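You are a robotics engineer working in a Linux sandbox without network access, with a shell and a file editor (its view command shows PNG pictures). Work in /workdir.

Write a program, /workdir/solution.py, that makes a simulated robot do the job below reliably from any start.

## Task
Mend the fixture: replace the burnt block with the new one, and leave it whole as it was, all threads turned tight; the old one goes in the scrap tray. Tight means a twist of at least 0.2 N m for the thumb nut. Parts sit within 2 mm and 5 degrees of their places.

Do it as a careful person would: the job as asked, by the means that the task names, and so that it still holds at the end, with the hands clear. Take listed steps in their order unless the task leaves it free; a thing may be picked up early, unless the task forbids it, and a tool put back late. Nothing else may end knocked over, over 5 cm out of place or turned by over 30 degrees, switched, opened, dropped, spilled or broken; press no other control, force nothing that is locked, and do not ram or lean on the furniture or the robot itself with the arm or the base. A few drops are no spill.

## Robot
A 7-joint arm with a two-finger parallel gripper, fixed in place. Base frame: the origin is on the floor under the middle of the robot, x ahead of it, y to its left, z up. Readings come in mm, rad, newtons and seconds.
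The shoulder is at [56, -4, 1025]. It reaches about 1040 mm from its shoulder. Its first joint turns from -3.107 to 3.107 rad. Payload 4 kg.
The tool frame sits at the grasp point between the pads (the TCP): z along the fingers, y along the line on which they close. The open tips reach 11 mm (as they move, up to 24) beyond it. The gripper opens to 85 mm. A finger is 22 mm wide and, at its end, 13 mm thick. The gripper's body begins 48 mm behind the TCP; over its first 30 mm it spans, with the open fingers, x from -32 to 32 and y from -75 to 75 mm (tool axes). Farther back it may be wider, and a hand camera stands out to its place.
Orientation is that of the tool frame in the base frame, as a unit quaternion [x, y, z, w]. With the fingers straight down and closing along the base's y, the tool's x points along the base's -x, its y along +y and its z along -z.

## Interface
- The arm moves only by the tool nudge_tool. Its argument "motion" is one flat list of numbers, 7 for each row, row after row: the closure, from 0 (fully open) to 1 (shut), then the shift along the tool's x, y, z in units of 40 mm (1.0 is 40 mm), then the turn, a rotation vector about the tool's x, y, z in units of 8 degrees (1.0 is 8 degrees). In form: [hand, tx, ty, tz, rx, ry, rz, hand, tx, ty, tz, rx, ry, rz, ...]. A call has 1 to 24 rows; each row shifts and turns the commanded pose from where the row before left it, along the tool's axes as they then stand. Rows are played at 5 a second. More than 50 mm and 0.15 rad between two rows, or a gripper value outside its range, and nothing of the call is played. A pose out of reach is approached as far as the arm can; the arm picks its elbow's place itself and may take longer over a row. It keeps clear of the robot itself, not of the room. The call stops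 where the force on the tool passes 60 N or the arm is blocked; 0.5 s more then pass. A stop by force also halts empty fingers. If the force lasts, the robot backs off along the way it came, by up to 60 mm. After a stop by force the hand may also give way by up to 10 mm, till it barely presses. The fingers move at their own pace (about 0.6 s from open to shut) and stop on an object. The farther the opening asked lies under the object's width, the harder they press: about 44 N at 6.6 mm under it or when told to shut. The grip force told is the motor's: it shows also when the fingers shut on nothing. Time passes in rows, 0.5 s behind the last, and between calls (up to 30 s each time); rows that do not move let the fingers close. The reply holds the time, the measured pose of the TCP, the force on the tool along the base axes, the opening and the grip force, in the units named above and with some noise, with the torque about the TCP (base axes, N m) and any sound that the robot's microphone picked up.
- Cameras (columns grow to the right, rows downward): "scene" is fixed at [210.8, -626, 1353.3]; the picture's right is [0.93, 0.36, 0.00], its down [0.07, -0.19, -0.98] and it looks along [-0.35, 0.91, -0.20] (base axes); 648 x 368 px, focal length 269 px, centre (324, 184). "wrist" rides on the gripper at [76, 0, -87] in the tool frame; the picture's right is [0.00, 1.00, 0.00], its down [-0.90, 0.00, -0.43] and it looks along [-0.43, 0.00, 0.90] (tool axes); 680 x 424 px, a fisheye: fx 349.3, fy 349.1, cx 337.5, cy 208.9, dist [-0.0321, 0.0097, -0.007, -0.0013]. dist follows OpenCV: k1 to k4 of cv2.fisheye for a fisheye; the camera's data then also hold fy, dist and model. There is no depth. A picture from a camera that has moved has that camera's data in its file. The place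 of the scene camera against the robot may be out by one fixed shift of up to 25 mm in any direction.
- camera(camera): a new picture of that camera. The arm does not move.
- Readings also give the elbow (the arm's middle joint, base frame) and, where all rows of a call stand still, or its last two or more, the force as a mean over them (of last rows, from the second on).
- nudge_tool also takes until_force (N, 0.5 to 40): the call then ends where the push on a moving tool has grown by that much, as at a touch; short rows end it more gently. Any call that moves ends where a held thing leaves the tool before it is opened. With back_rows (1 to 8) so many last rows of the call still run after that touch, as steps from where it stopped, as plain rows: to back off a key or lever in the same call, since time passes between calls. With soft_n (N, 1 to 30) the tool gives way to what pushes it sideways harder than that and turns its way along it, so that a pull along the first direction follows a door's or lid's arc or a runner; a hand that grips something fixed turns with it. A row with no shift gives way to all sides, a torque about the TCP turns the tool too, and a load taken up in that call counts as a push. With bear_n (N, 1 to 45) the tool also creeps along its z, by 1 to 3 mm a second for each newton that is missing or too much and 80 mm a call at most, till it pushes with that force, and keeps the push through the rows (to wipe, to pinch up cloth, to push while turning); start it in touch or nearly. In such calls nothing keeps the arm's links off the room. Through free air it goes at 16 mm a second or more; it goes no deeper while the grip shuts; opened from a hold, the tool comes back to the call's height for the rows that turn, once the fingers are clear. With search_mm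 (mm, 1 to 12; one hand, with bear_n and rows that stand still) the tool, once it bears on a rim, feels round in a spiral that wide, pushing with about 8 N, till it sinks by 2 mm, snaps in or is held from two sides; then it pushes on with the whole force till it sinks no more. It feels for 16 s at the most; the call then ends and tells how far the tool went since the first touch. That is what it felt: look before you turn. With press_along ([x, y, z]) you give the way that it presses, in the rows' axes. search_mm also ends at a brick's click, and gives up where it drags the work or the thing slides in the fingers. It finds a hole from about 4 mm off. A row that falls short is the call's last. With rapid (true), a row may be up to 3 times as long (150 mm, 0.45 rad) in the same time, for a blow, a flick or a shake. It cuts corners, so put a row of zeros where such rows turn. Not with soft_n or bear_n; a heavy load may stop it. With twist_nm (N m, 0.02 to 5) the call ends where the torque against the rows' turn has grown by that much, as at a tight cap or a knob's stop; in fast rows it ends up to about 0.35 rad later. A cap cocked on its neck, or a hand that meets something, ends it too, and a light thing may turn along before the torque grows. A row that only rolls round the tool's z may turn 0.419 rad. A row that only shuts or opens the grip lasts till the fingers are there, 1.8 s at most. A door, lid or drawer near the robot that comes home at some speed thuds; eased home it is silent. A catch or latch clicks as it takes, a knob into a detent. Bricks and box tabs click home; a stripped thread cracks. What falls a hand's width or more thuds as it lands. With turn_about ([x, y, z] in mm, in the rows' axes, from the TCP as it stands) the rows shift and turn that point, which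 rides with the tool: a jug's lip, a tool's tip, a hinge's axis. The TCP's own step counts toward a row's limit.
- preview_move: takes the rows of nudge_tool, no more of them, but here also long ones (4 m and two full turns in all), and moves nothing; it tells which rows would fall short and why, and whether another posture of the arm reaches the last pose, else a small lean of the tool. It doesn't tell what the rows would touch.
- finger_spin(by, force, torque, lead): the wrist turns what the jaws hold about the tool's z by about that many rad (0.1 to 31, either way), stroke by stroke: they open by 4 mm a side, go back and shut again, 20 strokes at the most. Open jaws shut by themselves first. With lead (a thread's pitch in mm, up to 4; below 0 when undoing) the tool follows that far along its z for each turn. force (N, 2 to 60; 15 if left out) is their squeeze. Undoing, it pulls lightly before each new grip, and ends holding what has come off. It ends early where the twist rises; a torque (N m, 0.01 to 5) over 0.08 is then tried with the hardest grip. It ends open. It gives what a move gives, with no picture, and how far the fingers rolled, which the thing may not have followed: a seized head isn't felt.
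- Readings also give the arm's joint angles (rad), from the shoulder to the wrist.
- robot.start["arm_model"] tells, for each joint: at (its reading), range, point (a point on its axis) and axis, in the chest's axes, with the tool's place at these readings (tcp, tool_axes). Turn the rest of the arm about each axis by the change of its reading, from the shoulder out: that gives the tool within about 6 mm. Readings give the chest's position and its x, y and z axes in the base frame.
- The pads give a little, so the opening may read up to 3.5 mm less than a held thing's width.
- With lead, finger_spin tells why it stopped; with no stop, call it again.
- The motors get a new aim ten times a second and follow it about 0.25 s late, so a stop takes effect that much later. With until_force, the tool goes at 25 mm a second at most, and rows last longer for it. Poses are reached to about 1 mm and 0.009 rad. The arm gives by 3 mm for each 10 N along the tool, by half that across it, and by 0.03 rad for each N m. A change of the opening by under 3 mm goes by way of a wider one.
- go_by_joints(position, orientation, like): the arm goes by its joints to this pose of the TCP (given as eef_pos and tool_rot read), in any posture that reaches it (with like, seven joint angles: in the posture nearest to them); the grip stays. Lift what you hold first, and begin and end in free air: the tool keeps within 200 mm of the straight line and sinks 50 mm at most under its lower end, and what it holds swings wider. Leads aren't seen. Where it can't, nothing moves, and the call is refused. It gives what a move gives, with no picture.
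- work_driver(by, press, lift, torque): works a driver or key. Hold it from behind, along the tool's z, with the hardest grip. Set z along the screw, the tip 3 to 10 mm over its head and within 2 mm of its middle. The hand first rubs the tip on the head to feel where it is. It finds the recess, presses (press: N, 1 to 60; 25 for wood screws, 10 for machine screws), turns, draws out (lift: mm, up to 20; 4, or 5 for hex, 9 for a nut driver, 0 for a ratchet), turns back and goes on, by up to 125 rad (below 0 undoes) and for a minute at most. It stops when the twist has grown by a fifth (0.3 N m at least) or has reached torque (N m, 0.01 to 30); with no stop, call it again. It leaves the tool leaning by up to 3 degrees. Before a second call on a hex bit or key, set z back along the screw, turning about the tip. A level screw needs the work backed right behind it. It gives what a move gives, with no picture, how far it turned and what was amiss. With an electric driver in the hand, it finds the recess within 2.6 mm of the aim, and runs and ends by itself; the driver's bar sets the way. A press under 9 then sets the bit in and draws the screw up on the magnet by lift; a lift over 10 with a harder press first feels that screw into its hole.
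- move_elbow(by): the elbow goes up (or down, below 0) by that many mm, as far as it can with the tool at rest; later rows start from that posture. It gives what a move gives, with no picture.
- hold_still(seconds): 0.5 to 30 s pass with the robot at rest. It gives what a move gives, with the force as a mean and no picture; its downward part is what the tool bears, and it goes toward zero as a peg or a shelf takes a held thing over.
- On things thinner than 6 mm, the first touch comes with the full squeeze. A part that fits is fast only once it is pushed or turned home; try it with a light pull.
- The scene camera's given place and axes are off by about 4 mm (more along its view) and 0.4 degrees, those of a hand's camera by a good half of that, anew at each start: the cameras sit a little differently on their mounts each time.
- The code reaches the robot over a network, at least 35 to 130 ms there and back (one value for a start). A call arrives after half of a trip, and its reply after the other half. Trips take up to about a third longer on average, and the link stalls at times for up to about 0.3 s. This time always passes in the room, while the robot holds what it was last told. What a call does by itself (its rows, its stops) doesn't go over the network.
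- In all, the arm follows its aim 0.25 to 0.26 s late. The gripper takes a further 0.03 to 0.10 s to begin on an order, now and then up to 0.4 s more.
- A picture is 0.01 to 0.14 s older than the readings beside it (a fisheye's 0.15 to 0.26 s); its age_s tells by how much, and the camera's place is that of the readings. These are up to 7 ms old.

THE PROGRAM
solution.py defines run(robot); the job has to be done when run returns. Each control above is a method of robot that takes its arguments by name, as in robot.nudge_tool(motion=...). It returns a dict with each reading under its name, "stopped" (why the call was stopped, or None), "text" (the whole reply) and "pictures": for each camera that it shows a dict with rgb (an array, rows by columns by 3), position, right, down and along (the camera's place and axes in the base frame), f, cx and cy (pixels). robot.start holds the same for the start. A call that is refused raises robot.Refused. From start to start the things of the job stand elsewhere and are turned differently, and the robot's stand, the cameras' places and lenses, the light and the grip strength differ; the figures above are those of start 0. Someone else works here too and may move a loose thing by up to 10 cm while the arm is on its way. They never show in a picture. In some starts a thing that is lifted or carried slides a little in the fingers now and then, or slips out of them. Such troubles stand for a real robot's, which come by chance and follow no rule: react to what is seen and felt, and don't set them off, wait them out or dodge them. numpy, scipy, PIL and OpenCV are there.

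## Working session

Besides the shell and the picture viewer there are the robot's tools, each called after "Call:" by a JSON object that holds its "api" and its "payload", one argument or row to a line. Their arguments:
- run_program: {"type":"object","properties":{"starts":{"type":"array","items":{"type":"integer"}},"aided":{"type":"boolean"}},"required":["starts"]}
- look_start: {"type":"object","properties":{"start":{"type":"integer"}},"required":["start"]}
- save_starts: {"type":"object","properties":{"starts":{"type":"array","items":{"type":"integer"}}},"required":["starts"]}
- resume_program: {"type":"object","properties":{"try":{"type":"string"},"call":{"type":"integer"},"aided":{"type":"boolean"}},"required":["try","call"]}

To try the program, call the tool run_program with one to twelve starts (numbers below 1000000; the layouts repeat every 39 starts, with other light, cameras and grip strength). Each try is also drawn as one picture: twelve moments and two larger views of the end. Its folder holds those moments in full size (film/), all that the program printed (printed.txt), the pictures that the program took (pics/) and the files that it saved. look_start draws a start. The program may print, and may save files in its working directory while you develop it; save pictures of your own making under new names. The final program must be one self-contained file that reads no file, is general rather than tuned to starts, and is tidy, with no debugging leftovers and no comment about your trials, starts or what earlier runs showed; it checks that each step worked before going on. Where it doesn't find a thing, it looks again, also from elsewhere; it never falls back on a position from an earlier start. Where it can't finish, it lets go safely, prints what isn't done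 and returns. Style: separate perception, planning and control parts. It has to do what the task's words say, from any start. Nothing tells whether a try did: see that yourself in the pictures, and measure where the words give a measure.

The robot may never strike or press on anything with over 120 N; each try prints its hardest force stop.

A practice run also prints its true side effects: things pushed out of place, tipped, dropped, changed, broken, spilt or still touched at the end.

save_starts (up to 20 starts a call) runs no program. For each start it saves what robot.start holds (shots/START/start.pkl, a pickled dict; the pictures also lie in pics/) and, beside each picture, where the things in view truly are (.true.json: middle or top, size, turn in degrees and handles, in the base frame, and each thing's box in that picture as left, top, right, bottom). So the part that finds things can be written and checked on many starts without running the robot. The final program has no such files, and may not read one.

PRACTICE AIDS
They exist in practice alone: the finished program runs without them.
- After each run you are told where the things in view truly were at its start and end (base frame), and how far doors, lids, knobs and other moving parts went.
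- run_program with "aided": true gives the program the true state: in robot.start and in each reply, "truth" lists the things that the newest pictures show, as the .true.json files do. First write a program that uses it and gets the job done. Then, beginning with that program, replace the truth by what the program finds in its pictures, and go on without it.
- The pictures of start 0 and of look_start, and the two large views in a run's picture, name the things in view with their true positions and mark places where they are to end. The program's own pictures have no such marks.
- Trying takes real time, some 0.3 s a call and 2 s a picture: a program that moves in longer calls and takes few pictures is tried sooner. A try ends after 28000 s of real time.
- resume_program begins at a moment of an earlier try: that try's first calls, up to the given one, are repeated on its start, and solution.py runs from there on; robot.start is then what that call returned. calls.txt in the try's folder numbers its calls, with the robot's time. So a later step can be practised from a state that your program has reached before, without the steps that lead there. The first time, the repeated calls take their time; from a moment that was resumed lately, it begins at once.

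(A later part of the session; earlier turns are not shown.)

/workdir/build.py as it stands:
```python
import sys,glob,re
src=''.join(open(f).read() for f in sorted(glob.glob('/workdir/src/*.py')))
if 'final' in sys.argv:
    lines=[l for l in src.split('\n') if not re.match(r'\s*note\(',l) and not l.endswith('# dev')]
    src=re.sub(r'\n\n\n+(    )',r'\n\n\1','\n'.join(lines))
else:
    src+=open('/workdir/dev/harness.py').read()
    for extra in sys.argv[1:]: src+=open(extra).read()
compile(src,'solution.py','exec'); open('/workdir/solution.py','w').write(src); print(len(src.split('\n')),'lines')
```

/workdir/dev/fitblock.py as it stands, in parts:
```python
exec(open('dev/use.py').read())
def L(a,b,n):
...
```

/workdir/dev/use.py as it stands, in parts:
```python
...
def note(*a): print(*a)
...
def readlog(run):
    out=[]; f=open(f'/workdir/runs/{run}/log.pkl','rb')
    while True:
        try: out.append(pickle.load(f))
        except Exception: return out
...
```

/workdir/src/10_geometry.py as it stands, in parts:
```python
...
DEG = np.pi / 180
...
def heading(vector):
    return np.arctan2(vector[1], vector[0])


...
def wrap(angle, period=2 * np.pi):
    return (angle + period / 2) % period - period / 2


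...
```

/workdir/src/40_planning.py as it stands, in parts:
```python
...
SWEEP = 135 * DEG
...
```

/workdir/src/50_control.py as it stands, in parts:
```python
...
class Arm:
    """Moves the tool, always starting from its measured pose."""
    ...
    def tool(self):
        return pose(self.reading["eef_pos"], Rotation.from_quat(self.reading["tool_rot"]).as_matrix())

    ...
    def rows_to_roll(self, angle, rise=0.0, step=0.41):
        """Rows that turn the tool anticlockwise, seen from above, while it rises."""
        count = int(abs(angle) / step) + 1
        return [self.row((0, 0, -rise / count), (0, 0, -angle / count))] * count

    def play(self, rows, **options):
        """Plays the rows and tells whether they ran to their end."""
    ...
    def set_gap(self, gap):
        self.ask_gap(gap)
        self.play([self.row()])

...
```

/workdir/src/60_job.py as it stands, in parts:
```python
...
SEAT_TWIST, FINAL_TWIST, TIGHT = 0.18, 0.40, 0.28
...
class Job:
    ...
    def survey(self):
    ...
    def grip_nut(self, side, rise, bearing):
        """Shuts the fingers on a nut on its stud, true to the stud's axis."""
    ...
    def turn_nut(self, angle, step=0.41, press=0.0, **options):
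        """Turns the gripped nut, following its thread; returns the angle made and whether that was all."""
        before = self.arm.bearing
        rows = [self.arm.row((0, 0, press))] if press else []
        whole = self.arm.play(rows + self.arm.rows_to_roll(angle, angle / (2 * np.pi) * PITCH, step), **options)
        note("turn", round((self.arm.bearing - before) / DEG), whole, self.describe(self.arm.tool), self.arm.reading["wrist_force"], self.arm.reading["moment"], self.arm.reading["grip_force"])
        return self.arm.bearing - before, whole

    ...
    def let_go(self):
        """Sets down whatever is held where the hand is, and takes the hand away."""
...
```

```bash
cd /workdir && cat > /tmp/q.py <<'E'
exec(open('dev/use.py').read())
L=readlog('013_start48')
for i in (208,209,221,233): print(i,L[i][1].keys(),L[i][2]['text'].replace('\n',' | ')[:900],L[i-1][2]['t'],'\n')
L=readlog('013_start35')
for i in (322,394,398): print(i,L[i][2]['text'].replace('\n',' | ')[:900],L[i-1][2]['t'],'\n')
L=readlog('013_start50')
for i in (376,): print(i,L[i][2]['text'].replace('\n',' | ')[:900],L[i-1][2]['t'],'\n')
E
python3 /tmp/q.py; for r in 40 42 44 50; do sed -n '/tighten the left/,$p' runs/013_start$r/notes.txt | cut -c1-150 | awk '{print $3,$4,$(NF-1)}' | tr '\n' ';'; echo; done; ls -l --time-style=full-iso runs/013_start35/ runs/013_start48 | head -30; tail -3 runs/013_start35/calls.txt | cut -c1-200
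```

```text
208 dict_keys(['motion', 'until_force']) t: 363.4 | eef_pos: [277.4, 462.5, 822.7] | tool_rot: [0.924, -0.383, 0.007, 0.002] | wrist_force: [0.5, -0.3, 0.7] | moment: [-0.02, 0.01, 0.0] | finger_gap: 18.1 | grip_force: 31.0 | joint angles: [1.761, 1.012, 1.187, 1.607, -0.976, 1.22, -1.159] | elbow: [1.5, 356.6, 1243.5] | joints allow a turn about the tool's z of: [2.094, -5.76] | chest position: [0.0, -0.1, 1024.8] | chest axes: [[1.0, 0.0, 0.0], [0.0, 1.0, 0.0], [0.0, 0.0, 1.0]] | stopped in row 8: the force on the tool changed by as much as was asked; the commanded pose now lies on the row's line, as far along as the tool got 361.1 

209 dict_keys(['motion', 'bear_n', 'search_mm', 'press_along']) t: 380.6 | eef_pos: [277.9, 461.9, 822.3] | tool_rot: [0.924, -0.383, 0.002, 0.002] | wrist_force: [-9.0, 4.4, 7.7] | mean force: [-0.23, -0.39, 7.8] | moment: [0.06, 0.06, -0.06] | finger_gap: 18.1 | grip_force: 30.6 | joint angles: [1.737, 0.984, 1.138, 1.606, -0.946, 1.194, -1.173] | elbow: [9.0, 347.7, 1254.1] | joints allow a turn about the tool's z of: [2.094, -5.76] | the tool went since the first touch: [0.5, -0.6, -0.1] | chest position: [-0.3, -0.1, 1024.8] | chest axes: [[1.0, 0.0, 0.0003], [0.0, 1.0, 0.0], [-0.0003, 0.0, 1.0]] 363.4 

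221 dict_keys(['motion', 'bear_n', 'search_mm', 'press_along']) t: 410.6 | eef_pos: [277.1, 461.9, 822.1] | tool_rot: [0.924, -0.383, 0.015, -0.005] | wrist_force: [1.1, -0.4, 7.3] | mean force: [0.09, -0.11, 7.68] | moment: [-0.06, 0.02, 0.03] | finger_gap: 18.1 | grip_force: 30.5 | joint angles: [1.749, 0.96, 1.105, 1.625, -0.909, 1.133, -1.204] | elbow: [6.4, 344.2, 1260.7] | joints allow a turn about the tool's z of: [2.094, -5.76] | the tool went since the first touch: [0.7, -1.4, -0.7] | chest position: [0.0, -0.2, 1024.8] | chest axes: [[1.0, 0.0, 0.0], [0.0, 1.0, 0.0001], [0.0, -0.0001, 1.0]] 393.4 

233 dict_keys(['motion', 'bear_n', 'search_mm', 'press_along']) t: 426.9 | eef_pos: [276.9, 461.8, 821.9] | tool_rot: [0.924, -0.382, 0.013, 0.001] | wrist_force: [-0.2, -0.5, 0.9] | mean force: [-0.85, -0.73, 6.76] | moment: [-0.02, 0.02, -0.02] | finger_gap: 18.1 | grip_force: 31.2 | joint angles: [1.735, 0.955, 1.082, 1.611, -0.885, 1.136, -1.222] | elbow: [13.6, 344.0, 1263.2] | joints allow a turn about the tool's z of: [2.094, -5.76] | the tool went since the first touch: [1.0, -1.8, -5.2] | chest position: [0.0, -0.1, 1024.8] | chest axes: [[1.0, 0.0, 0.0], [0.0, 1.0, 0.0], [0.0, 0.0, 1.0]] | stopped in row 2: it sank and bears again, or is held from two sides; the commanded pose is now the measured one 422.6 

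322 t: 521.4 | eef_pos: [245.5, 494.2, 828.6] | tool_rot: [-0.072, 0.997, -0.001, -0.002] | wrist_force: [-0.7, 0.8, 0.4] | moment: [-0.01, -0.15, -0.09] | finger_gap: 26.1 | grip_force: 47.4 | joint angles: [0.74, 0.937, -0.888, 1.487, 0.777, 1.096, 1.494] | elbow: [314.0, 219.7, 1279.6] | joints allow a turn about the tool's z of: [5.934, -1.745] | chest position: [-0.1, -0.1, 1024.8] | chest axes: [[1.0, 0.0, 0.0], [0.0, 1.0, 0.0], [0.0, 0.0, 1.0]] | stopped in row 2: the torque grew by the amount asked; the commanded pose is now the measured one 520.3 

394 t: 656.3 | eef_pos: [245.3, 494.1, 828.2] | tool_rot: [0.797, 0.605, 0.001, 0.0] | wrist_force: [-1.0, 0.7, -0.6] | moment: [-0.1, -0.18, 0.09] | finger_gap: 25.9 | grip_force: 47.4 | joint angles: [1.358, 0.744, 0.25, 1.522, -0.213, 0.901, 0.258] | elbow: [127.4, 277.0, 1332.3] | joints allow a turn about the tool's z of: [4.014, -3.665] | chest position: [-0.1, -0.1, 1024.8] | chest axes: [[1.0, 0.0, 0.0], [0.0, 1.0, 0.0], [0.0, 0.0, 1.0]] | stopped in row 18: the torque grew by the amount asked; the commanded pose is now the measured one 649.1 

398 t: 662.2 | eef_pos: [245.2, 494.9, 828.4] | tool_rot: [0.618, 0.786, 0.002, -0.001] | wrist_force: [1.1, 0.2, 0.9] | moment: [0.03, -0.17, 0.04] | finger_gap: 26.0 | grip_force: 48.3 | joint angles: [1.105, 0.75, -0.18, 1.51, 0.157, 0.894, 0.475] | elbow: [196.4, 253.3, 1332.3] | joints allow a turn about the tool's z of: [4.363, -3.142] | chest position: [-0.1, -0.1, 1024.8] | chest axes: [[1.0, 0.0, 0.0], [0.0, 1.0, 0.0], [0.0, 0.0, 1.0]] | stopped in row 6: the torque grew by the amount asked; the commanded pose is now the measured one 659.8 

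376 t: 641.3 | eef_pos: [275.0, 605.6, 833.3] | tool_rot: [0.202, 0.979, 0.012, 0.001] | wrist_force: [9.2, 7.4, 6.4] | mean force: [0.57, 0.39, 6.94] | moment: [0.07, -0.05, -0.02] | finger_gap: 26.9 | grip_force: 38.2 | joint angles: [1.068, 1.002, -0.396, 0.997, 0.36, 1.178, 1.311] | elbow: [233.6, 305.8, 1254.7] | joints allow a turn about the tool's z of: [4.887, -1.92] | the tool went since the first touch: [-0.3, -0.3, -1.6] | chest position: [0.1, -0.0, 1025.1] | chest axes: [[1.0, 0.0, -0.0002], [0.0, 1.0, 0.0], [0.0002, 0.0, 1.0]] 623.7 

tighten the nut;-26 False -0.16];-9 False -0.13];-4 False -0.09];-4 False -0.13];-4 False -0.27];-4 False -0.16];-5 False -0.02];-6 False -0.17];
tighten the nut;-37 False -0.25];-8 False -0.1];-13 False -0.24];-13 False -0.18];-14 False -0.25];-14 False -0.14];-14 False 0.01];-17 False -0.16];
tighten the nut;-16 False -0.08];-7 False -0.34];-7 False -0.03];-8 False -0.21];-8 False -0.06];-8 False -0.18];-8 False -0.12];-9 False -0.11];
tighten the nut;-36 False -0.19];-7 False -0.08];-7 False -0.11];-8 False -0.12];-11 False -0.22];-11 False -0.08];-11 False -0.18];-11 False -0.15];
runs/013_start35/:
total 18904
-rw-r--r-- 1 agent agent     9467 1970-01-01 00:00:00.000000000 +0000 calls.txt
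drwxr-xr-x 2 agent agent     4096 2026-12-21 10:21:14.511387025 +0000 film
-rw-r--r-- 1 agent agent  1397728 1970-01-01 00:00:00.000000000 +0000 film.png
-rw-r--r-- 1 agent agent 17858876 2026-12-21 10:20:50.691386205 +0000 log.pkl
-rw-r--r-- 1 agent agent     8905 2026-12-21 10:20:48.851386141 +0000 notes.txt
drwxr-xr-x 2 agent agent     4096 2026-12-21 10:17:37.833754556 +0000 pics
-rw-r--r-- 1 agent agent      159 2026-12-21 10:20:50.691386205 +0000 printed.txt
-rw-r--r-- 1 agent agent    54526 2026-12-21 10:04:51.692125799 +0000 solution.py

runs/013_start48:
total 14912
-rw-r--r-- 1 agent agent     6026 1970-01-01 00:00:00.000000000 +0000 calls.txt
drwxr-xr-x 2 agent agent     4096 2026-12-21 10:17:00.663378277 +0000 film
-rw-r--r-- 1 agent agent  1279888 1970-01-01 00:00:00.000000000 +0000 film.png
-rw-r--r-- 1 agent agent 13898637 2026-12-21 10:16:30.439377235 +0000 log.pkl
-rw-r--r-- 1 agent agent     8083 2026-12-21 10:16:22.111376948 +0000 notes.txt
drwxr-xr-x 2 agent agent     4096 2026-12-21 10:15:52.526415505 +0000 pics
-rw-r--r-- 1 agent agent      281 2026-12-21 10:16:30.439377235 +0000 printed.txt
-rw-r--r-- 1 agent agent    54526 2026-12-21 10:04:22.075659555 +0000 solution.py
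425 699.6 s nudge_tool
426 700.5 s nudge_tool
427 701.5 s nudge_tool
```

```bash
cd /workdir
grep -n "turn\|STEP" runs/013_start40/notes.txt | sed -n '/tighten the left/,$p' | head -5 | cut -c1-150
cat > dev/p_tight.py <<'E'

def run(robot):
    arm=Arm.__new__(Arm); arm.robot=robot; arm.reading=robot.start; arm.closure=1.0
    def yaw():
        r=robot.camera(camera="wrist")
        t=r.get("truth"); t=t["things"] if isinstance(t,dict) else t
        return [(x["yaw"],x["centre"][2]) for x in t if "nut" in x["name"]]
    def mz():
        m=[robot.hold_still(seconds=0.5)["moment"][2] for _ in range(4)]
        return f"{np.mean(m):.2f}/{np.std(m):.2f}"
    print(yaw(),mz())
    h0=heading(arm.tool[:3,0])
    for d in [-2,-2,-2,-2,-2,-2,4,4,4,2,2,2,2,2,2,3,3,3,5,5,5,5]:
        arm.play(arm.rows_to_roll(d*DEG))
        print(round(wrap(heading(arm.tool[:3,0])-h0)/DEG,1),mz(),yaw())
E
python3 build.py dev/p_tight.py
```

```text
104:[391] STEP tighten the left thumb nut 708.30
105:[400] turn -26 False (-46.2,-0.4,43.3 yaw 143.3 tilt 0.3) [-2.3, -1.0, 0.6] [-0.01, -0.16, -0.16] 47.90
106:[405] turn -9 False (-46.2,-0.7,43.9 yaw 160.4 tilt 0.4) [-1.9, -0.6, 0.4] [-0.01, 0.02, -0.13] 47.70
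107:[409] turn -4 False (-45.3,-1.1,43.2 yaw 164.9 tilt 0.5) [-0.6, 0.0, 1.1] [-0.15, 0.13, -0.09] 47.60
108:[415] turn -4 False (-45.8,-1.0,44.2 yaw 164.8 tilt 0.3) [-1.5, 0.3, 0.8] [-0.15, 0.09, -0.13] 47.70
1184 lines
```

Call:
{"api": "resume_program", "payload": {
  "try": "013_start40",
  "call": 405,
  "aided": true
}}

```text
start 40: the program ran to its end; ended at 827 s after 137 calls; force stops 0; side effects: fx nut2 is still touched; picture: runs/014_start40/film.png
truly, at the start (base frame, mm): new block middle [384.0, 529.0, 763.0], turned -113.0 degrees; clamp plate middle [207.0, 532.0, 795.0], turned -45.0 degrees; thumb nut middle [175.0, 565.0, 807.0], turned -45.0 degrees; thumb nut middle [240.0, 500.0, 807.0], turned -45.0 degrees; burnt block middle [207.0, 532.0, 798.0], turned -45.0 degrees; scrap tray top [442.0, 359.0, 754.0], turned -71.0 degrees; scrap tray middle [442.0, 359.0, 765.0], turned -71.0 degrees
truly, at the end (base frame, mm): new block middle [207.0, 532.0, 798.0], turned -45.0 degrees; clamp plate middle [207.0, 532.0, 795.0], turned -45.0 degrees; thumb nut middle [246.0, 621.0, 793.0], turned -131.0 degrees; thumb nut middle [299.0, 579.0, 794.0], turned -133.0 degrees; burnt block middle [445.0, 355.0, 767.0], turned -76.0 degrees; scrap tray top [442.0, 359.0, 754.0], turned -71.0 degrees; scrap tray middle [442.0, 359.0, 765.0], turned -71.0 degrees; leaflet middle [9.0, 871.0, 883.0], turned -34.0 degrees
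[(-131.0, 793.0), (-140.0, 794.0)] -0.02/0.02
-1.9 -0.01/0.02 [(-131.0, 793.0), (-140.0, 793.0)]
-3.6 -0.00/0.02 [(-131.0, 793.0), (-140.0, 794.0)]
-3.6 0.02/0.03 [(-131.0, 793.0), (-140.0, 794.0)]
-3.6 0.01/0.01 [(-131.0, 793.0), (-140.0, 794.0)]
-3.6 -0.00/0.03 [(-131.0, 793.0), (-140.0, 794.0)]
-3.6 0.01/0.02 [(-131.0, 793.0), (-140.0, 793.0)]
0.1 0.02/0.01 [(-131.0, 793.0), (-140.0, 794.0)]
4.2 -0.01/0.01 [(-131.0, 793.0), (-140.0, 794.0)]
8.2 -0.00/0.02 [(-131.0, 793.0), (-140.0, 794.0)]
10.2 -0.01/0.01 [(-131.0, 793.0), (-140.0, 793.0)]
12.3 -0.01/0.02 [(-131.0, 793.0), (-140.0, 794.0)]
14.3 0.01/0.01 [(-131.0, 793.0), (-140.0, 793.0)]
16.5 0.00/0.02 [(-131.0, 793.0), (-140.0, 794.0)]
18.2 -0.01/0.03 [(-131.0, 793.0), (-140.0, 794.0)]
20.2 0.00/0.02 [(-131.0, 793.0), (-140.0, 794.0)]
23.4 -0.01/0.02 [(-131.0, 793.0), (-140.0, 794.0)]
26.3 0.02/0.01 [(-131.0, 793.0), (-139.0, 794.0)]
29.4 0.01/0.01 [(-131.0, 793.0), (-138.0, 794.0)]
34.4 0.01/0.02 [(-131.0, 793.0), (-137.0, 794.0)]
39.3 0.00/0.02 [(-131.0, 793.0), (-135.0, 794.0)]
44.4 0.01/0.03 [(-131.0, 793.0), (-134.0, 793.0)]
49.6 -0.01/0.02 [(-131.0, 793.0), (-133.0, 794.0)]
```

View /workdir/runs/014_start40/film.png

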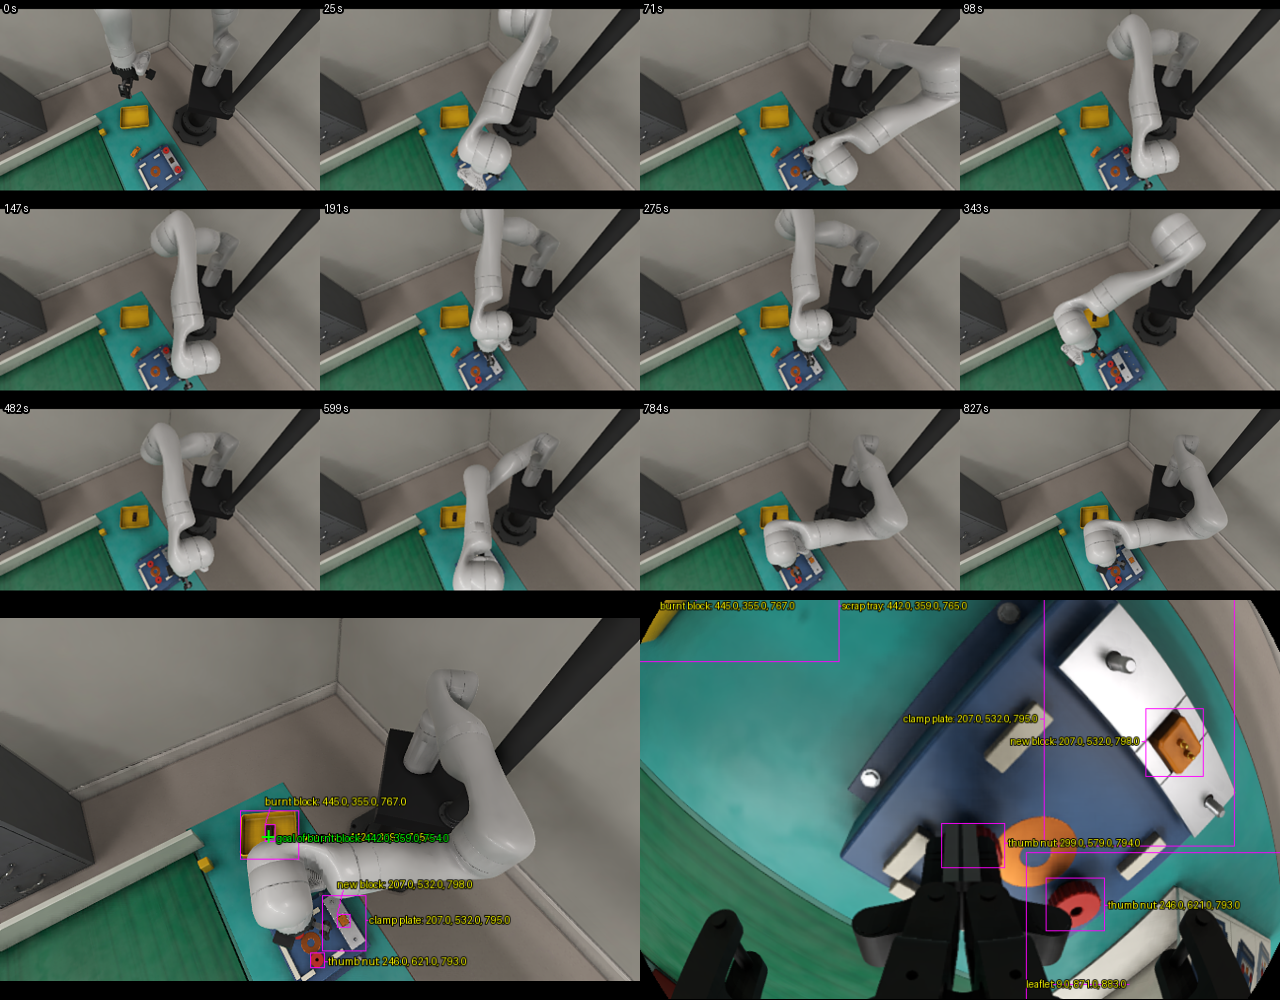

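```bash
cd /workdir; head -5 runs/014_start40/calls.txt; wc -l runs/014_start40/calls.txt runs/013_start40/calls.txt; diff <(head -410 runs/014_start40/calls.txt) <(head -410 runs/013_start40/calls.txt) | head -20; python3 - <<'E'
exec(open('dev/use.py').read())
a=readlog('014_start40')[0][2]; b=readlog('013_start40')[405][2]
for r in (a,b): print(r['text'].replace('\n',' | ')[:500])
E
```

```text
1 1.2 s hold_still
2 1.3 s camera
3 2.6 s nudge_tool
4 6.8 s nudge_tool
5 7.9 s hold_still
  542 runs/014_start40/calls.txt
  437 runs/013_start40/calls.txt
  979 total
8,172c8,172
< 8 10.2 s nudge_tool
< 9 11.3 s hold_still
< 10 12.4 s hold_still
< 11 12.5 s camera
< 12 15.1 s nudge_tool
< 13 16.2 s hold_still
< 14 16.3 s camera
< 15 19.3 s nudge_tool
< 16 20.3 s hold_still
< 17 21.5 s hold_still
< 18 21.6 s camera
< 19 23.8 s nudge_tool
< 20 24.9 s hold_still
< 21 24.9 s camera
< 22 26.5 s nudge_tool
< 23 27.6 s hold_still
< 24 28.7 s hold_still
< 25 28.8 s camera
< 26 31.7 s nudge_toolTraceback (most recent call last):
  File "<stdin>", line 2, in <module>
  File "<string>", line 27, in readlog
FileNotFoundError: [Errno 2] No such file or directory: '/workdir/runs/014_start40/log.pkl'
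```

```bash
cd /workdir
cat > dev/p_tight.py <<'E'

def _run(robot):
    job=Job(robot); arm=job.arm
    job.survey()
    def yaw():
        r=robot.camera(camera="wrist")
        t=r.get("truth"); t=t["things"] if isinstance(t,dict) else t
        return min([(np.hypot(*(np.array(x["centre"][:2])-arm.tool[:2,3])),x["yaw"]) for x in t if "nut" in x["name"]])[1]
    def mz():
        m=[robot.hold_still(seconds=0.5)["moment"][2] for _ in range(3)]
        return f"{np.mean(m):.2f}/{np.std(m):.2f}"
    def steps(ds):
        h0=heading(arm.tool[:3,0])
        note("   ",0,mz(),yaw())
        for d in ds:
            arm.play(arm.rows_to_roll(d*DEG))
            note("   ",round(wrap(heading(arm.tool[:3,0])-h0)/DEG,1),mz(),yaw())
    job.grip_nut(-1,0,0)
    note("initial loosening"); steps([3,3,3,3,4,4,5,10])
    job.grip_nut(-1,0,-SWEEP); job.turn_nut(200*DEG)
    job.grip_nut(-1,0.5,SWEEP); job.turn_nut(-2*SWEEP,twist_nm=SEAT_TWIST); note("yaw",yaw())
    for _ in range(3):
        job.grip_nut(-1,0,45*DEG); note("yaw",yaw(),mz()); job.turn_nut(-90*DEG,2.5*DEG,twist_nm=FINAL_TWIST); note("yaw",yaw(),mz())
    job.grip_nut(-1,0,45*DEG)
    note("on"); steps([-2,-2,-2,-2,-3,-3,-4,-5,-5,-10])
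    job.grip_nut(-1,0,0)
    note("off"); steps([2,2,2,2,3,3,4,5,5,10,10,10,10])
    job.let_go()
E
python3 build.py dev/p_tight.py
```

```text
1197 lines
```

Call:
{"api": "run_program", "payload": {
  "starts": [40,50,35],
  "aided": true
}}

```text
start 40: the program ran to its end; ended at 268 s after 261 calls; force stops 0; side effects: none; picture: runs/015_start40/film.png
truly, at the start (base frame, mm): new block middle [384.0, 529.0, 763.0], turned -113.0 degrees; clamp plate middle [207.0, 532.0, 795.0], turned -45.0 degrees; thumb nut middle [175.0, 565.0, 807.0], turned -45.0 degrees; thumb nut middle [240.0, 500.0, 807.0], turned -45.0 degrees; burnt block middle [207.0, 532.0, 798.0], turned -45.0 degrees; scrap tray top [442.0, 359.0, 754.0], turned -71.0 degrees; scrap tray middle [442.0, 359.0, 765.0], turned -71.0 degrees
truly, at the end (base frame, mm): new block middle [384.0, 529.0, 763.0], turned -113.0 degrees; clamp plate middle [207.0, 532.0, 795.0], turned -45.0 degrees; thumb nut middle [175.0, 565.0, 807.0], turned -27.0 degrees; thumb nut middle [240.0, 500.0, 807.0], turned -45.0 degrees; burnt block middle [207.0, 532.0, 798.0], turned -45.0 degrees; scrap tray top [442.0, 359.0, 754.0], turned -71.0 degrees; leaflet middle [8.0, 870.0, 883.0], turned -35.0 degrees; scrap tray middle [442.0, 359.0, 765.0], turned -71.0 degrees

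start 50: the program ran to its end; ended at 257 s after 261 calls; force stops 0; side effects: none; picture: runs/015_start50/film.png
truly, at the start (base frame, mm): new block middle [413.0, 580.0, 763.0], turned -36.0 degrees; clamp plate middle [243.0, 639.0, 795.0], turned -45.0 degrees; thumb nut middle [210.0, 671.0, 807.0], turned -45.0 degrees; thumb nut middle [275.0, 606.0, 807.0], turned -45.0 degrees; burnt block middle [243.0, 639.0, 798.0], turned -45.0 degrees; scrap tray top [486.0, 464.0, 754.0], turned -42.0 degrees; scrap tray middle [486.0, 464.0, 765.0], turned -42.0 degrees
truly, at the end (base frame, mm): new block middle [413.0, 580.0, 763.0], turned -36.0 degrees; clamp plate middle [243.0, 638.0, 795.0], turned -45.0 degrees; thumb nut middle [210.0, 671.0, 807.0], turned -22.0 degrees; thumb nut middle [275.0, 606.0, 807.0], turned -45.0 degrees; burnt block middle [243.0, 638.0, 798.0], turned -45.0 degrees; scrap tray top [486.0, 464.0, 754.0], turned -42.0 degrees; scrap tray middle [486.0, 464.0, 765.0], turned -42.0 degrees; leaflet middle [-31.0, 1034.0, 883.0], turned -38.0 degrees

start 35: the program ran to its end; ended at 244 s after 253 calls; force stops 0; side effects: none; picture: runs/015_start35/film.png
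truly, at the start (base frame, mm): new block middle [439.0, 417.0, 763.0], turned -139.0 degrees; clamp plate middle [278.0, 462.0, 795.0], turned -45.0 degrees; thumb nut middle [245.0, 494.0, 807.0], turned -45.0 degrees; thumb nut middle [310.0, 429.0, 807.0], turned -45.0 degrees; burnt block middle [278.0, 462.0, 798.0], turned -45.0 degrees; scrap tray top [559.0, 300.0, 754.0], turned -16.0 degrees; leaflet middle [70.0, 788.0, 883.0], turned -32.0 degrees
truly, at the end (base frame, mm): new block middle [439.0, 417.0, 763.0], turned -139.0 degrees; clamp plate middle [278.0, 462.0, 795.0], turned -45.0 degrees; thumb nut middle [245.0, 494.0, 807.0], turned -30.0 degrees; thumb nut middle [310.0, 429.0, 807.0], turned -45.0 degrees; burnt block middle [278.0, 462.0, 798.0], turned -45.0 degrees; scrap tray top [559.0, 300.0, 754.0], turned -16.0 degrees; leaflet middle [70.0, 788.0, 883.0], turned -32.0 degrees; scrap tray middle [559.0, 300.0, 765.0], turned -16.0 degrees
```

```bash
cd /workdir && paste <(sed -n '3,$p' runs/015_start40/notes.txt | sed -E 's/\(.*\) \[.*\] \[/[/' | cut -c1-48 | awk '{printf "%-50s\n",$0}') <(sed -n '3,$p' runs/015_start50/notes.txt | sed -E 's/\(.*\) \[.*\] \[/[/'| cut -c1-48| awk '{printf "%-50s\n",$0}') <(sed -n '3,$p' runs/015_start35/notes.txt | sed -E 's/\(.*\) \[.*\] \[/[/'| cut -c1-48) | sed -E 's/ +/ /g'
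```

```text
[33] initial loosening 	[36] initial loosening 	[34] initial loosening
[37] 0 0.03/0.03 -45.00 	[40] 0 0.02/0.01 -45.00 	[38] 0 0.04/0.03 -45.00
[42] 2.80 -0.04/0.01 -42.00 	[45] 2.40 -0.01/0.01 -42.00 	[43] 2.80 -0.02/0.02 -42.00
[47] 5.80 -0.01/0.02 -39.00 	[50] 5.50 -0.02/0.00 -39.00 	[48] 5.70 -0.03/0.01 -39.00
[52] 8.50 -0.01/0.03 -36.00 	[55] 8.40 -0.05/0.03 -37.00 	[53] 8.90 -0.03/0.02 -36.00
[57] 11.90 0.00/0.02 -33.00 	[60] 11.50 -0.01/0.01 -34.00 	[58] 11.60 0.00/0.01 -33.00
[62] 15.70 -0.02/0.02 -30.00 	[65] 15.30 0.00/0.01 -30.00 	[63] 16.00 -0.01/0.01 -29.00
[67] 19.80 -0.02/0.01 -26.00 	[70] 19.70 -0.02/0.02 -26.00 	[68] 19.80 -0.02/0.02 -25.00
[72] 24.70 0.01/0.01 -21.00 	[75] 24.40 -0.03/0.04 -21.00 	[73] 24.70 0.00/0.01 -20.00
[77] 35.00 0.05/0.01 -11.00 	[80] 34.40 0.00/0.00 -11.00 	[78] 34.70 -0.02/0.02 -10.00
[82] turn 200 True [0.1, -0.21, -0.03] 48.20 	[87] turn 200 True [0.02, -0.1, 0.0] 38.40 	[81] turn 200 True [-0.03, -0.19, 0.01] 48.00
[88] turn -248 False [0.07, 0.01, -0.16] 48.00 	[91] turn -249 False [0.02, 0.0, -0.17] 39.10 	[86] turn -247 False [0.05, -0.09, -0.18] 48.00
[89] yaw -55.00 	[92] yaw -58.00 	[87] yaw -57.00
[97] yaw -55.00 -0.01/0.04 	[99] yaw -58.00 0.02/0.05 	[94] yaw -57.00 -0.05/0.06
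[98] turn -34 False [-0.02, -0.28, -0.01] 47.90 	[100] turn -34 False [0.06, 0.2, -0.25] 39.20 	[95] turn -26 False [-0.08, -0.16, -0.09] 47.80
[102] yaw -75.00 -0.08/0.02 	[104] yaw -76.00 -0.05/0.10 	[99] yaw -75.00 -0.03/0.06
[110] yaw -75.00 0.01/0.05 	[112] yaw -75.00 -0.05/0.09 	[106] yaw -75.00 0.09/0.04
[111] turn -4 False [0.01, 0.04, -0.27] 47.70 	[113] turn -4 False [0.07, -0.06, -0.14] 38.60 	[107] turn -7 False [0.02, 0.01, -0.18] 48.30
[115] yaw -75.00 -0.01/0.14 	[117] yaw -76.00 -0.02/0.15 	[111] yaw -83.00 0.12/0.09
[123] yaw -75.00 -0.11/0.04 	[124] yaw -76.00 -0.07/0.05 	[118] yaw -83.00 -0.10/0.04
[124] turn -5 False [-0.06, -0.01, -0.24] 48.20 	[125] turn -4 False [-0.02, -0.05, -0.3] 38.30 	[119] turn -4 False [0.03, 0.16, -0.19] 47.70
[128] yaw -76.00 -0.14/0.05 	[129] yaw -76.00 -0.04/0.07 	[123] yaw -83.00 0.06/0.09
[132] on 	[131] on 	[126] on
[136] 0 -0.06/0.05 -75.00 	[135] 0 -0.14/0.08 -76.00 	[130] 0 -0.07/0.12 -83.00
[141] -1.40 -0.01/0.05 -76.00 	[140] -1.20 0.03/0.13 -76.00 	[135] -1.10 0.14/0.06 -83.00
[146] -3.40 0.00/0.03 -76.00 	[145] -3.20 0.10/0.08 -76.00 	[140] -3.10 0.16/0.17 -83.00
[151] -5.20 0.12/0.05 -77.00 	[150] -5.40 0.13/0.10 -77.00 	[145] -4.90 0.14/0.06 -84.00
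[156] -7.00 0.20/0.11 -78.00 	[155] -6.90 0.21/0.08 -79.00 	[150] -6.90 0.35/0.05 -85.00
[161] -10.00 0.11/0.17 -81.00 	[160] -10.10 0.09/0.06 -81.00 	[155] -9.90 0.27/0.05 -88.00
[166] -13.10 0.28/0.04 -83.00 	[165] -12.90 0.17/0.15 -84.00 	[160] -13.00 0.27/0.07 -90.00
[171] -16.80 0.21/0.11 -86.00 	[170] -16.70 0.30/0.08 -87.00 	[165] -16.50 0.17/0.09 -92.00
[176] -21.80 0.27/0.10 -90.00 	[175] -21.80 0.23/0.11 -90.00 	[170] -22.00 0.26/0.02 -93.00
[181] -26.90 0.20/0.07 -93.00 	[180] -26.70 0.20/0.08 -91.00 	[175] -27.20 0.25/0.10 -93.00
[186] -37.20 0.14/0.01 -93.00 	[185] -37.10 0.11/0.07 -91.00 	[180] -37.80 -0.01/0.15 -93.00
[190] off 	[190] off 	[182] off
[194] 0 -0.15/0.14 -93.00 	[194] 0 -0.04/0.04 -91.00 	[186] 0 0.00/0.08 -93.00
[199] 1.00 -0.13/0.05 -92.00 	[199] 1.40 -0.13/0.09 -89.00 	[191] 1.30 -0.17/0.05 -93.00
[204] 3.10 -0.01/0.09 -90.00 	[204] 3.40 -0.19/0.12 -88.00 	[196] 3.30 -0.09/0.14 -92.00
[209] 5.20 -0.20/0.02 -89.00 	[209] 5.30 -0.16/0.08 -85.00 	[201] 5.20 -0.15/0.18 -92.00
[214] 7.10 0.00/0.04 -87.00 	[214] 7.50 -0.14/0.10 -83.00 	[206] 7.00 -0.27/0.04 -90.00
[219] 10.40 -0.08/0.11 -84.00 	[219] 10.60 -0.14/0.08 -81.00 	[211] 9.80 0.08/0.05 -88.00
[224] 13.50 -0.14/0.06 -82.00 	[224] 13.60 -0.09/0.07 -77.00 	[216] 13.00 -0.15/0.09 -85.00
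[229] 17.30 -0.06/0.04 -78.00 	[229] 17.60 -0.16/0.03 -73.00 	[221] 17.00 -0.08/0.07 -81.00
[234] 22.50 -0.16/0.02 -72.00 	[234] 22.80 -0.03/0.02 -68.00 	[226] 22.50 -0.12/0.08 -75.00
[239] 27.50 -0.08/0.05 -68.00 	[239] 27.80 -0.01/0.04 -63.00 	[231] 27.30 -0.01/0.03 -70.00
[244] 37.90 -0.02/0.03 -57.00 	[244] 38.00 -0.02/0.03 -53.00 	[236] 37.50 -0.02/0.01 -60.00
[249] 48.30 -0.03/0.03 -47.00 	[249] 48.00 -0.01/0.02 -43.00 	[241] 47.60 -0.00/0.00 -50.00
[254] 58.10 -0.02/0.02 -37.00 	[254] 58.00 0.01/0.03 -33.00 	[246] 57.40 -0.03/0.04 -40.00
[259] 68.20 -0.07/0.01 -27.00 	[259] 68.10 0.03/0.03 -22.00 	[251] 67.60 -0.01/0.03 -30.00
```

```bash
cd /workdir && python3 - <<'E'
s=open('dev/p_tight.py').read()
a=s.index('    job.grip_nut(-1,0,0)\n    note("initial')
s=s[:a]+'''    for side,tq in ((-1,0.22),(1,0.35)):
        job.grip_nut(side,0,0); job.turn_nut(60*DEG); note("yaw",yaw())
        arm.reading=robot.finger_spin(by=2.5,force=15,torque=tq,lead=1); note("spin",tq,arm.reading["text"].replace("joint angles","ja").split("chest axes")[-1], yaw())
        for t in (0.3,0.45,0.6,0.6,0.8):
            job.grip_nut(side,0,45*DEG); job.turn_nut(-45*DEG,2.5*DEG,twist_nm=t); note("twist",t,"yaw",yaw())
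        job.grip_nut(side,0,45*DEG); job.turn_nut(-45*DEG,10*DEG); note("free yaw",yaw())
        job.grip_nut(side,0,45*DEG); job.turn_nut(-45*DEG,2.5*DEG,twist_nm=0.4); note("free yaw",yaw())
        arm.set_gap(35)
    job.let_go()
'''
open('dev/p_tight2.py','w').write(s)
E
python3 build.py dev/p_tight2.py
```

```text
1195 lines
```

Call:
{"api": "run_program", "payload": {
  "starts": [50,35],
  "aided": true
}}

```text
start 50: the program ran to its end; ended at 193 s after 125 calls; force stops 0; side effects: none; picture: runs/016_start50/film.png
truly, at the start (base frame, mm): new block middle [413.0, 580.0, 763.0], turned -36.0 degrees; clamp plate middle [243.0, 639.0, 795.0], turned -45.0 degrees; thumb nut middle [210.0, 671.0, 807.0], turned -45.0 degrees; thumb nut middle [275.0, 606.0, 807.0], turned -45.0 degrees; burnt block middle [243.0, 639.0, 798.0], turned -45.0 degrees; scrap tray top [486.0, 464.0, 754.0], turned -42.0 degrees; scrap tray middle [486.0, 464.0, 765.0], turned -42.0 degrees
truly, at the end (base frame, mm): new block middle [413.0, 580.0, 763.0], turned -36.0 degrees; clamp plate middle [242.0, 638.0, 795.0], turned -45.0 degrees; thumb nut middle [210.0, 671.0, 807.0], turned -93.0 degrees; thumb nut middle [275.0, 606.0, 807.0], turned -95.0 degrees; burnt block middle [243.0, 638.0, 798.0], turned -45.0 degrees; scrap tray top [486.0, 464.0, 754.0], turned -42.0 degrees; scrap tray middle [486.0, 464.0, 765.0], turned -42.0 degrees

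start 35: the program ran to its end; ended at 176 s after 124 calls; force stops 0; side effects: none; picture: runs/016_start35/film.png
truly, at the start (base frame, mm): new block middle [439.0, 417.0, 763.0], turned -139.0 degrees; clamp plate middle [278.0, 462.0, 795.0], turned -45.0 degrees; thumb nut middle [245.0, 494.0, 807.0], turned -45.0 degrees; thumb nut middle [310.0, 429.0, 807.0], turned -45.0 degrees; burnt block middle [278.0, 462.0, 798.0], turned -45.0 degrees; scrap tray top [559.0, 300.0, 754.0], turned -16.0 degrees; leaflet middle [70.0, 788.0, 883.0], turned -32.0 degrees
truly, at the end (base frame, mm): new block middle [439.0, 417.0, 763.0], turned -139.0 degrees; clamp plate middle [278.0, 462.0, 795.0], turned -45.0 degrees; thumb nut middle [245.0, 494.0, 807.0], turned -95.0 degrees; thumb nut middle [310.0, 429.0, 807.0], turned -96.0 degrees; burnt block middle [278.0, 462.0, 798.0], turned -45.0 degrees; scrap tray top [559.0, 300.0, 754.0], turned -16.0 degrees; scrap tray middle [559.0, 300.0, 765.0], turned -16.0 degrees; leaflet middle [70.0, 788.0, 883.0], turned -32.0 degrees
```

```bash
cd /workdir && for r in 50 35; do sed -n '3,$p' runs/016_start$r/notes.txt | sed -E 's/\(.*\) \[.*\] \[/[/' | cut -c1-330; done
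```

```text
[36] turn 60 True [0.02, -0.05, 0.05] 38.90
[37] yaw 15.00
[38] KEYS {'fingers rolled': 1.187, 'strokes': 3}
[38] STOPPED the twist at the wrist rose to the torque asked for
[39] spin 0.22 : [[1.0, 0.0, 0.0], [0.0, 1.0, 0.0], [0.0, 0.0, 1.0]] | fingers rolled: 1.187 | strokes: 3 | stopped: the twist at the wrist rose to the torque asked for -67.00
[43] turn -10 False [0.03, -0.03, -0.15] 38.60
[44] twist 0.30 yaw -78.00
[47] turn -10 False [-0.05, 0.07, -0.27] 38.70
[48] twist 0.45 yaw -81.00
[51] turn -22 False [-0.01, -0.11, 0.1] 38.00
[52] twist 0.60 yaw -90.00
[56] turn -23 False [-0.05, -0.04, -0.14] 38.30
[57] twist 0.60 yaw -91.00
[64] turn -45 True [-0.02, 0.15, 0.14] 38.80
[65] twist 0.80 yaw -92.00
[69] turn -45 True [-0.03, 0.15, 0.09] 38.50
[70] free yaw -93.00
[74] turn -1 False [0.11, -0.22, -0.08] 39.40
[75] free yaw -93.00
[84] turn 60 True [0.16, -0.08, 0.02] 38.90
[85] yaw 15.00
[86] KEYS {'fingers rolled': 1.553, 'strokes': 3}
[86] STOPPED the twist at the wrist rose to the torque asked for
[87] spin 0.35 : [[1.0, 0.0, 0.0], [0.0, 1.0, 0.0], [0.0, 0.0, 1.0]] | fingers rolled: 1.553 | strokes: 3 | stopped: the twist at the wrist rose to the torque asked for -78.00
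[92] turn -1 False [0.06, -0.1, -0.23] 38.70
[93] twist 0.30 yaw -80.00
[96] turn -44 True [0.08, 0.09, 0.46] 38.90
[97] twist 0.45 yaw -91.00
[102] turn -17 False [-0.1, -0.17, 0.01] 38.80
[103] twist 0.60 yaw -92.00
[106] turn -18 False [-0.03, -0.05, -0.18] 38.50
[107] twist 0.60 yaw -93.00
[111] turn -45 True [0.12, 0.2, 0.28] 38.90
[112] twist 0.80 yaw -95.00
[116] turn -45 True [-0.1, -0.06, 0.28] 38.50
[117] free yaw -95.00
[121] turn -16 False [-0.11, 0.0, -0.22] 38.70
[122] free yaw -95.00
[40] turn 60 True [0.04, -0.17, 0.04] 47.90
[41] yaw 15.00
[42] KEYS {'fingers rolled': 1.553, 'strokes': 3}
[42] STOPPED the twist at the wrist rose to the torque asked for
[43] spin 0.22 : [[1.0, 0.0, 0.0], [0.0, 1.0, 0.0], [0.0, 0.0, 1.0]] | fingers rolled: 1.553 | strokes: 3 | stopped: the twist at the wrist rose to the torque asked for -71.00
[47] turn -1 False [0.04, -0.21, -0.08] 48.00
[48] twist 0.30 yaw -74.00
[52] turn -8 False [0.03, 0.09, -0.17] 47.40
[53] twist 0.45 yaw -81.00
[56] turn -12 False [-0.03, 0.0, -0.15] 47.60
[57] twist 0.60 yaw -90.00
[61] turn -13 False [0.03, -0.27, 0.11] 47.90
[62] twist 0.60 yaw -90.00
[66] turn -44 True [-0.06, -0.08, 0.51] 47.30
[67] twist 0.80 yaw -93.00
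[71] turn -44 True [-0.01, -0.11, 0.32] 47.20
[72] free yaw -94.00
[76] turn -44 True [0.04, 0.04, 0.34] 47.80
[77] free yaw -95.00
[85] turn 60 True [0.01, 0.06, -0.01] 48.30
[86] yaw 15.00
[87] KEYS {'fingers rolled': 1.553, 'strokes': 3}
[87] STOPPED the twist at the wrist rose to the torque asked for
[88] spin 0.35 : [[1.0, 0.0, 0.0], [0.0, 1.0, 0.0], [0.0, 0.0, 1.0]] | fingers rolled: 1.553 | strokes: 3 | stopped: the twist at the wrist rose to the torque asked for -83.00
[92] turn -1 False [0.0, -0.01, -0.12] 47.50
[93] twist 0.30 yaw -84.00
[96] turn -37 False [0.08, 0.1, -0.06] 48.20
[97] twist 0.45 yaw -93.00
[101] turn -8 False [-0.01, -0.05, -0.13] 47.40
[102] twist 0.60 yaw -93.00
[105] turn -7 False [0.05, -0.15, 0.03] 47.60
[106] twist 0.60 yaw -94.00
[109] turn -44 True [0.11, 0.14, 0.52] 47.80
[110] twist 0.80 yaw -95.00
[115] turn -44 True [0.15, 0.15, 0.43] 47.80
[116] free yaw -96.00
[120] turn -6 False [-0.01, -0.05, -0.3] 48.10
[121] free yaw -96.00
```

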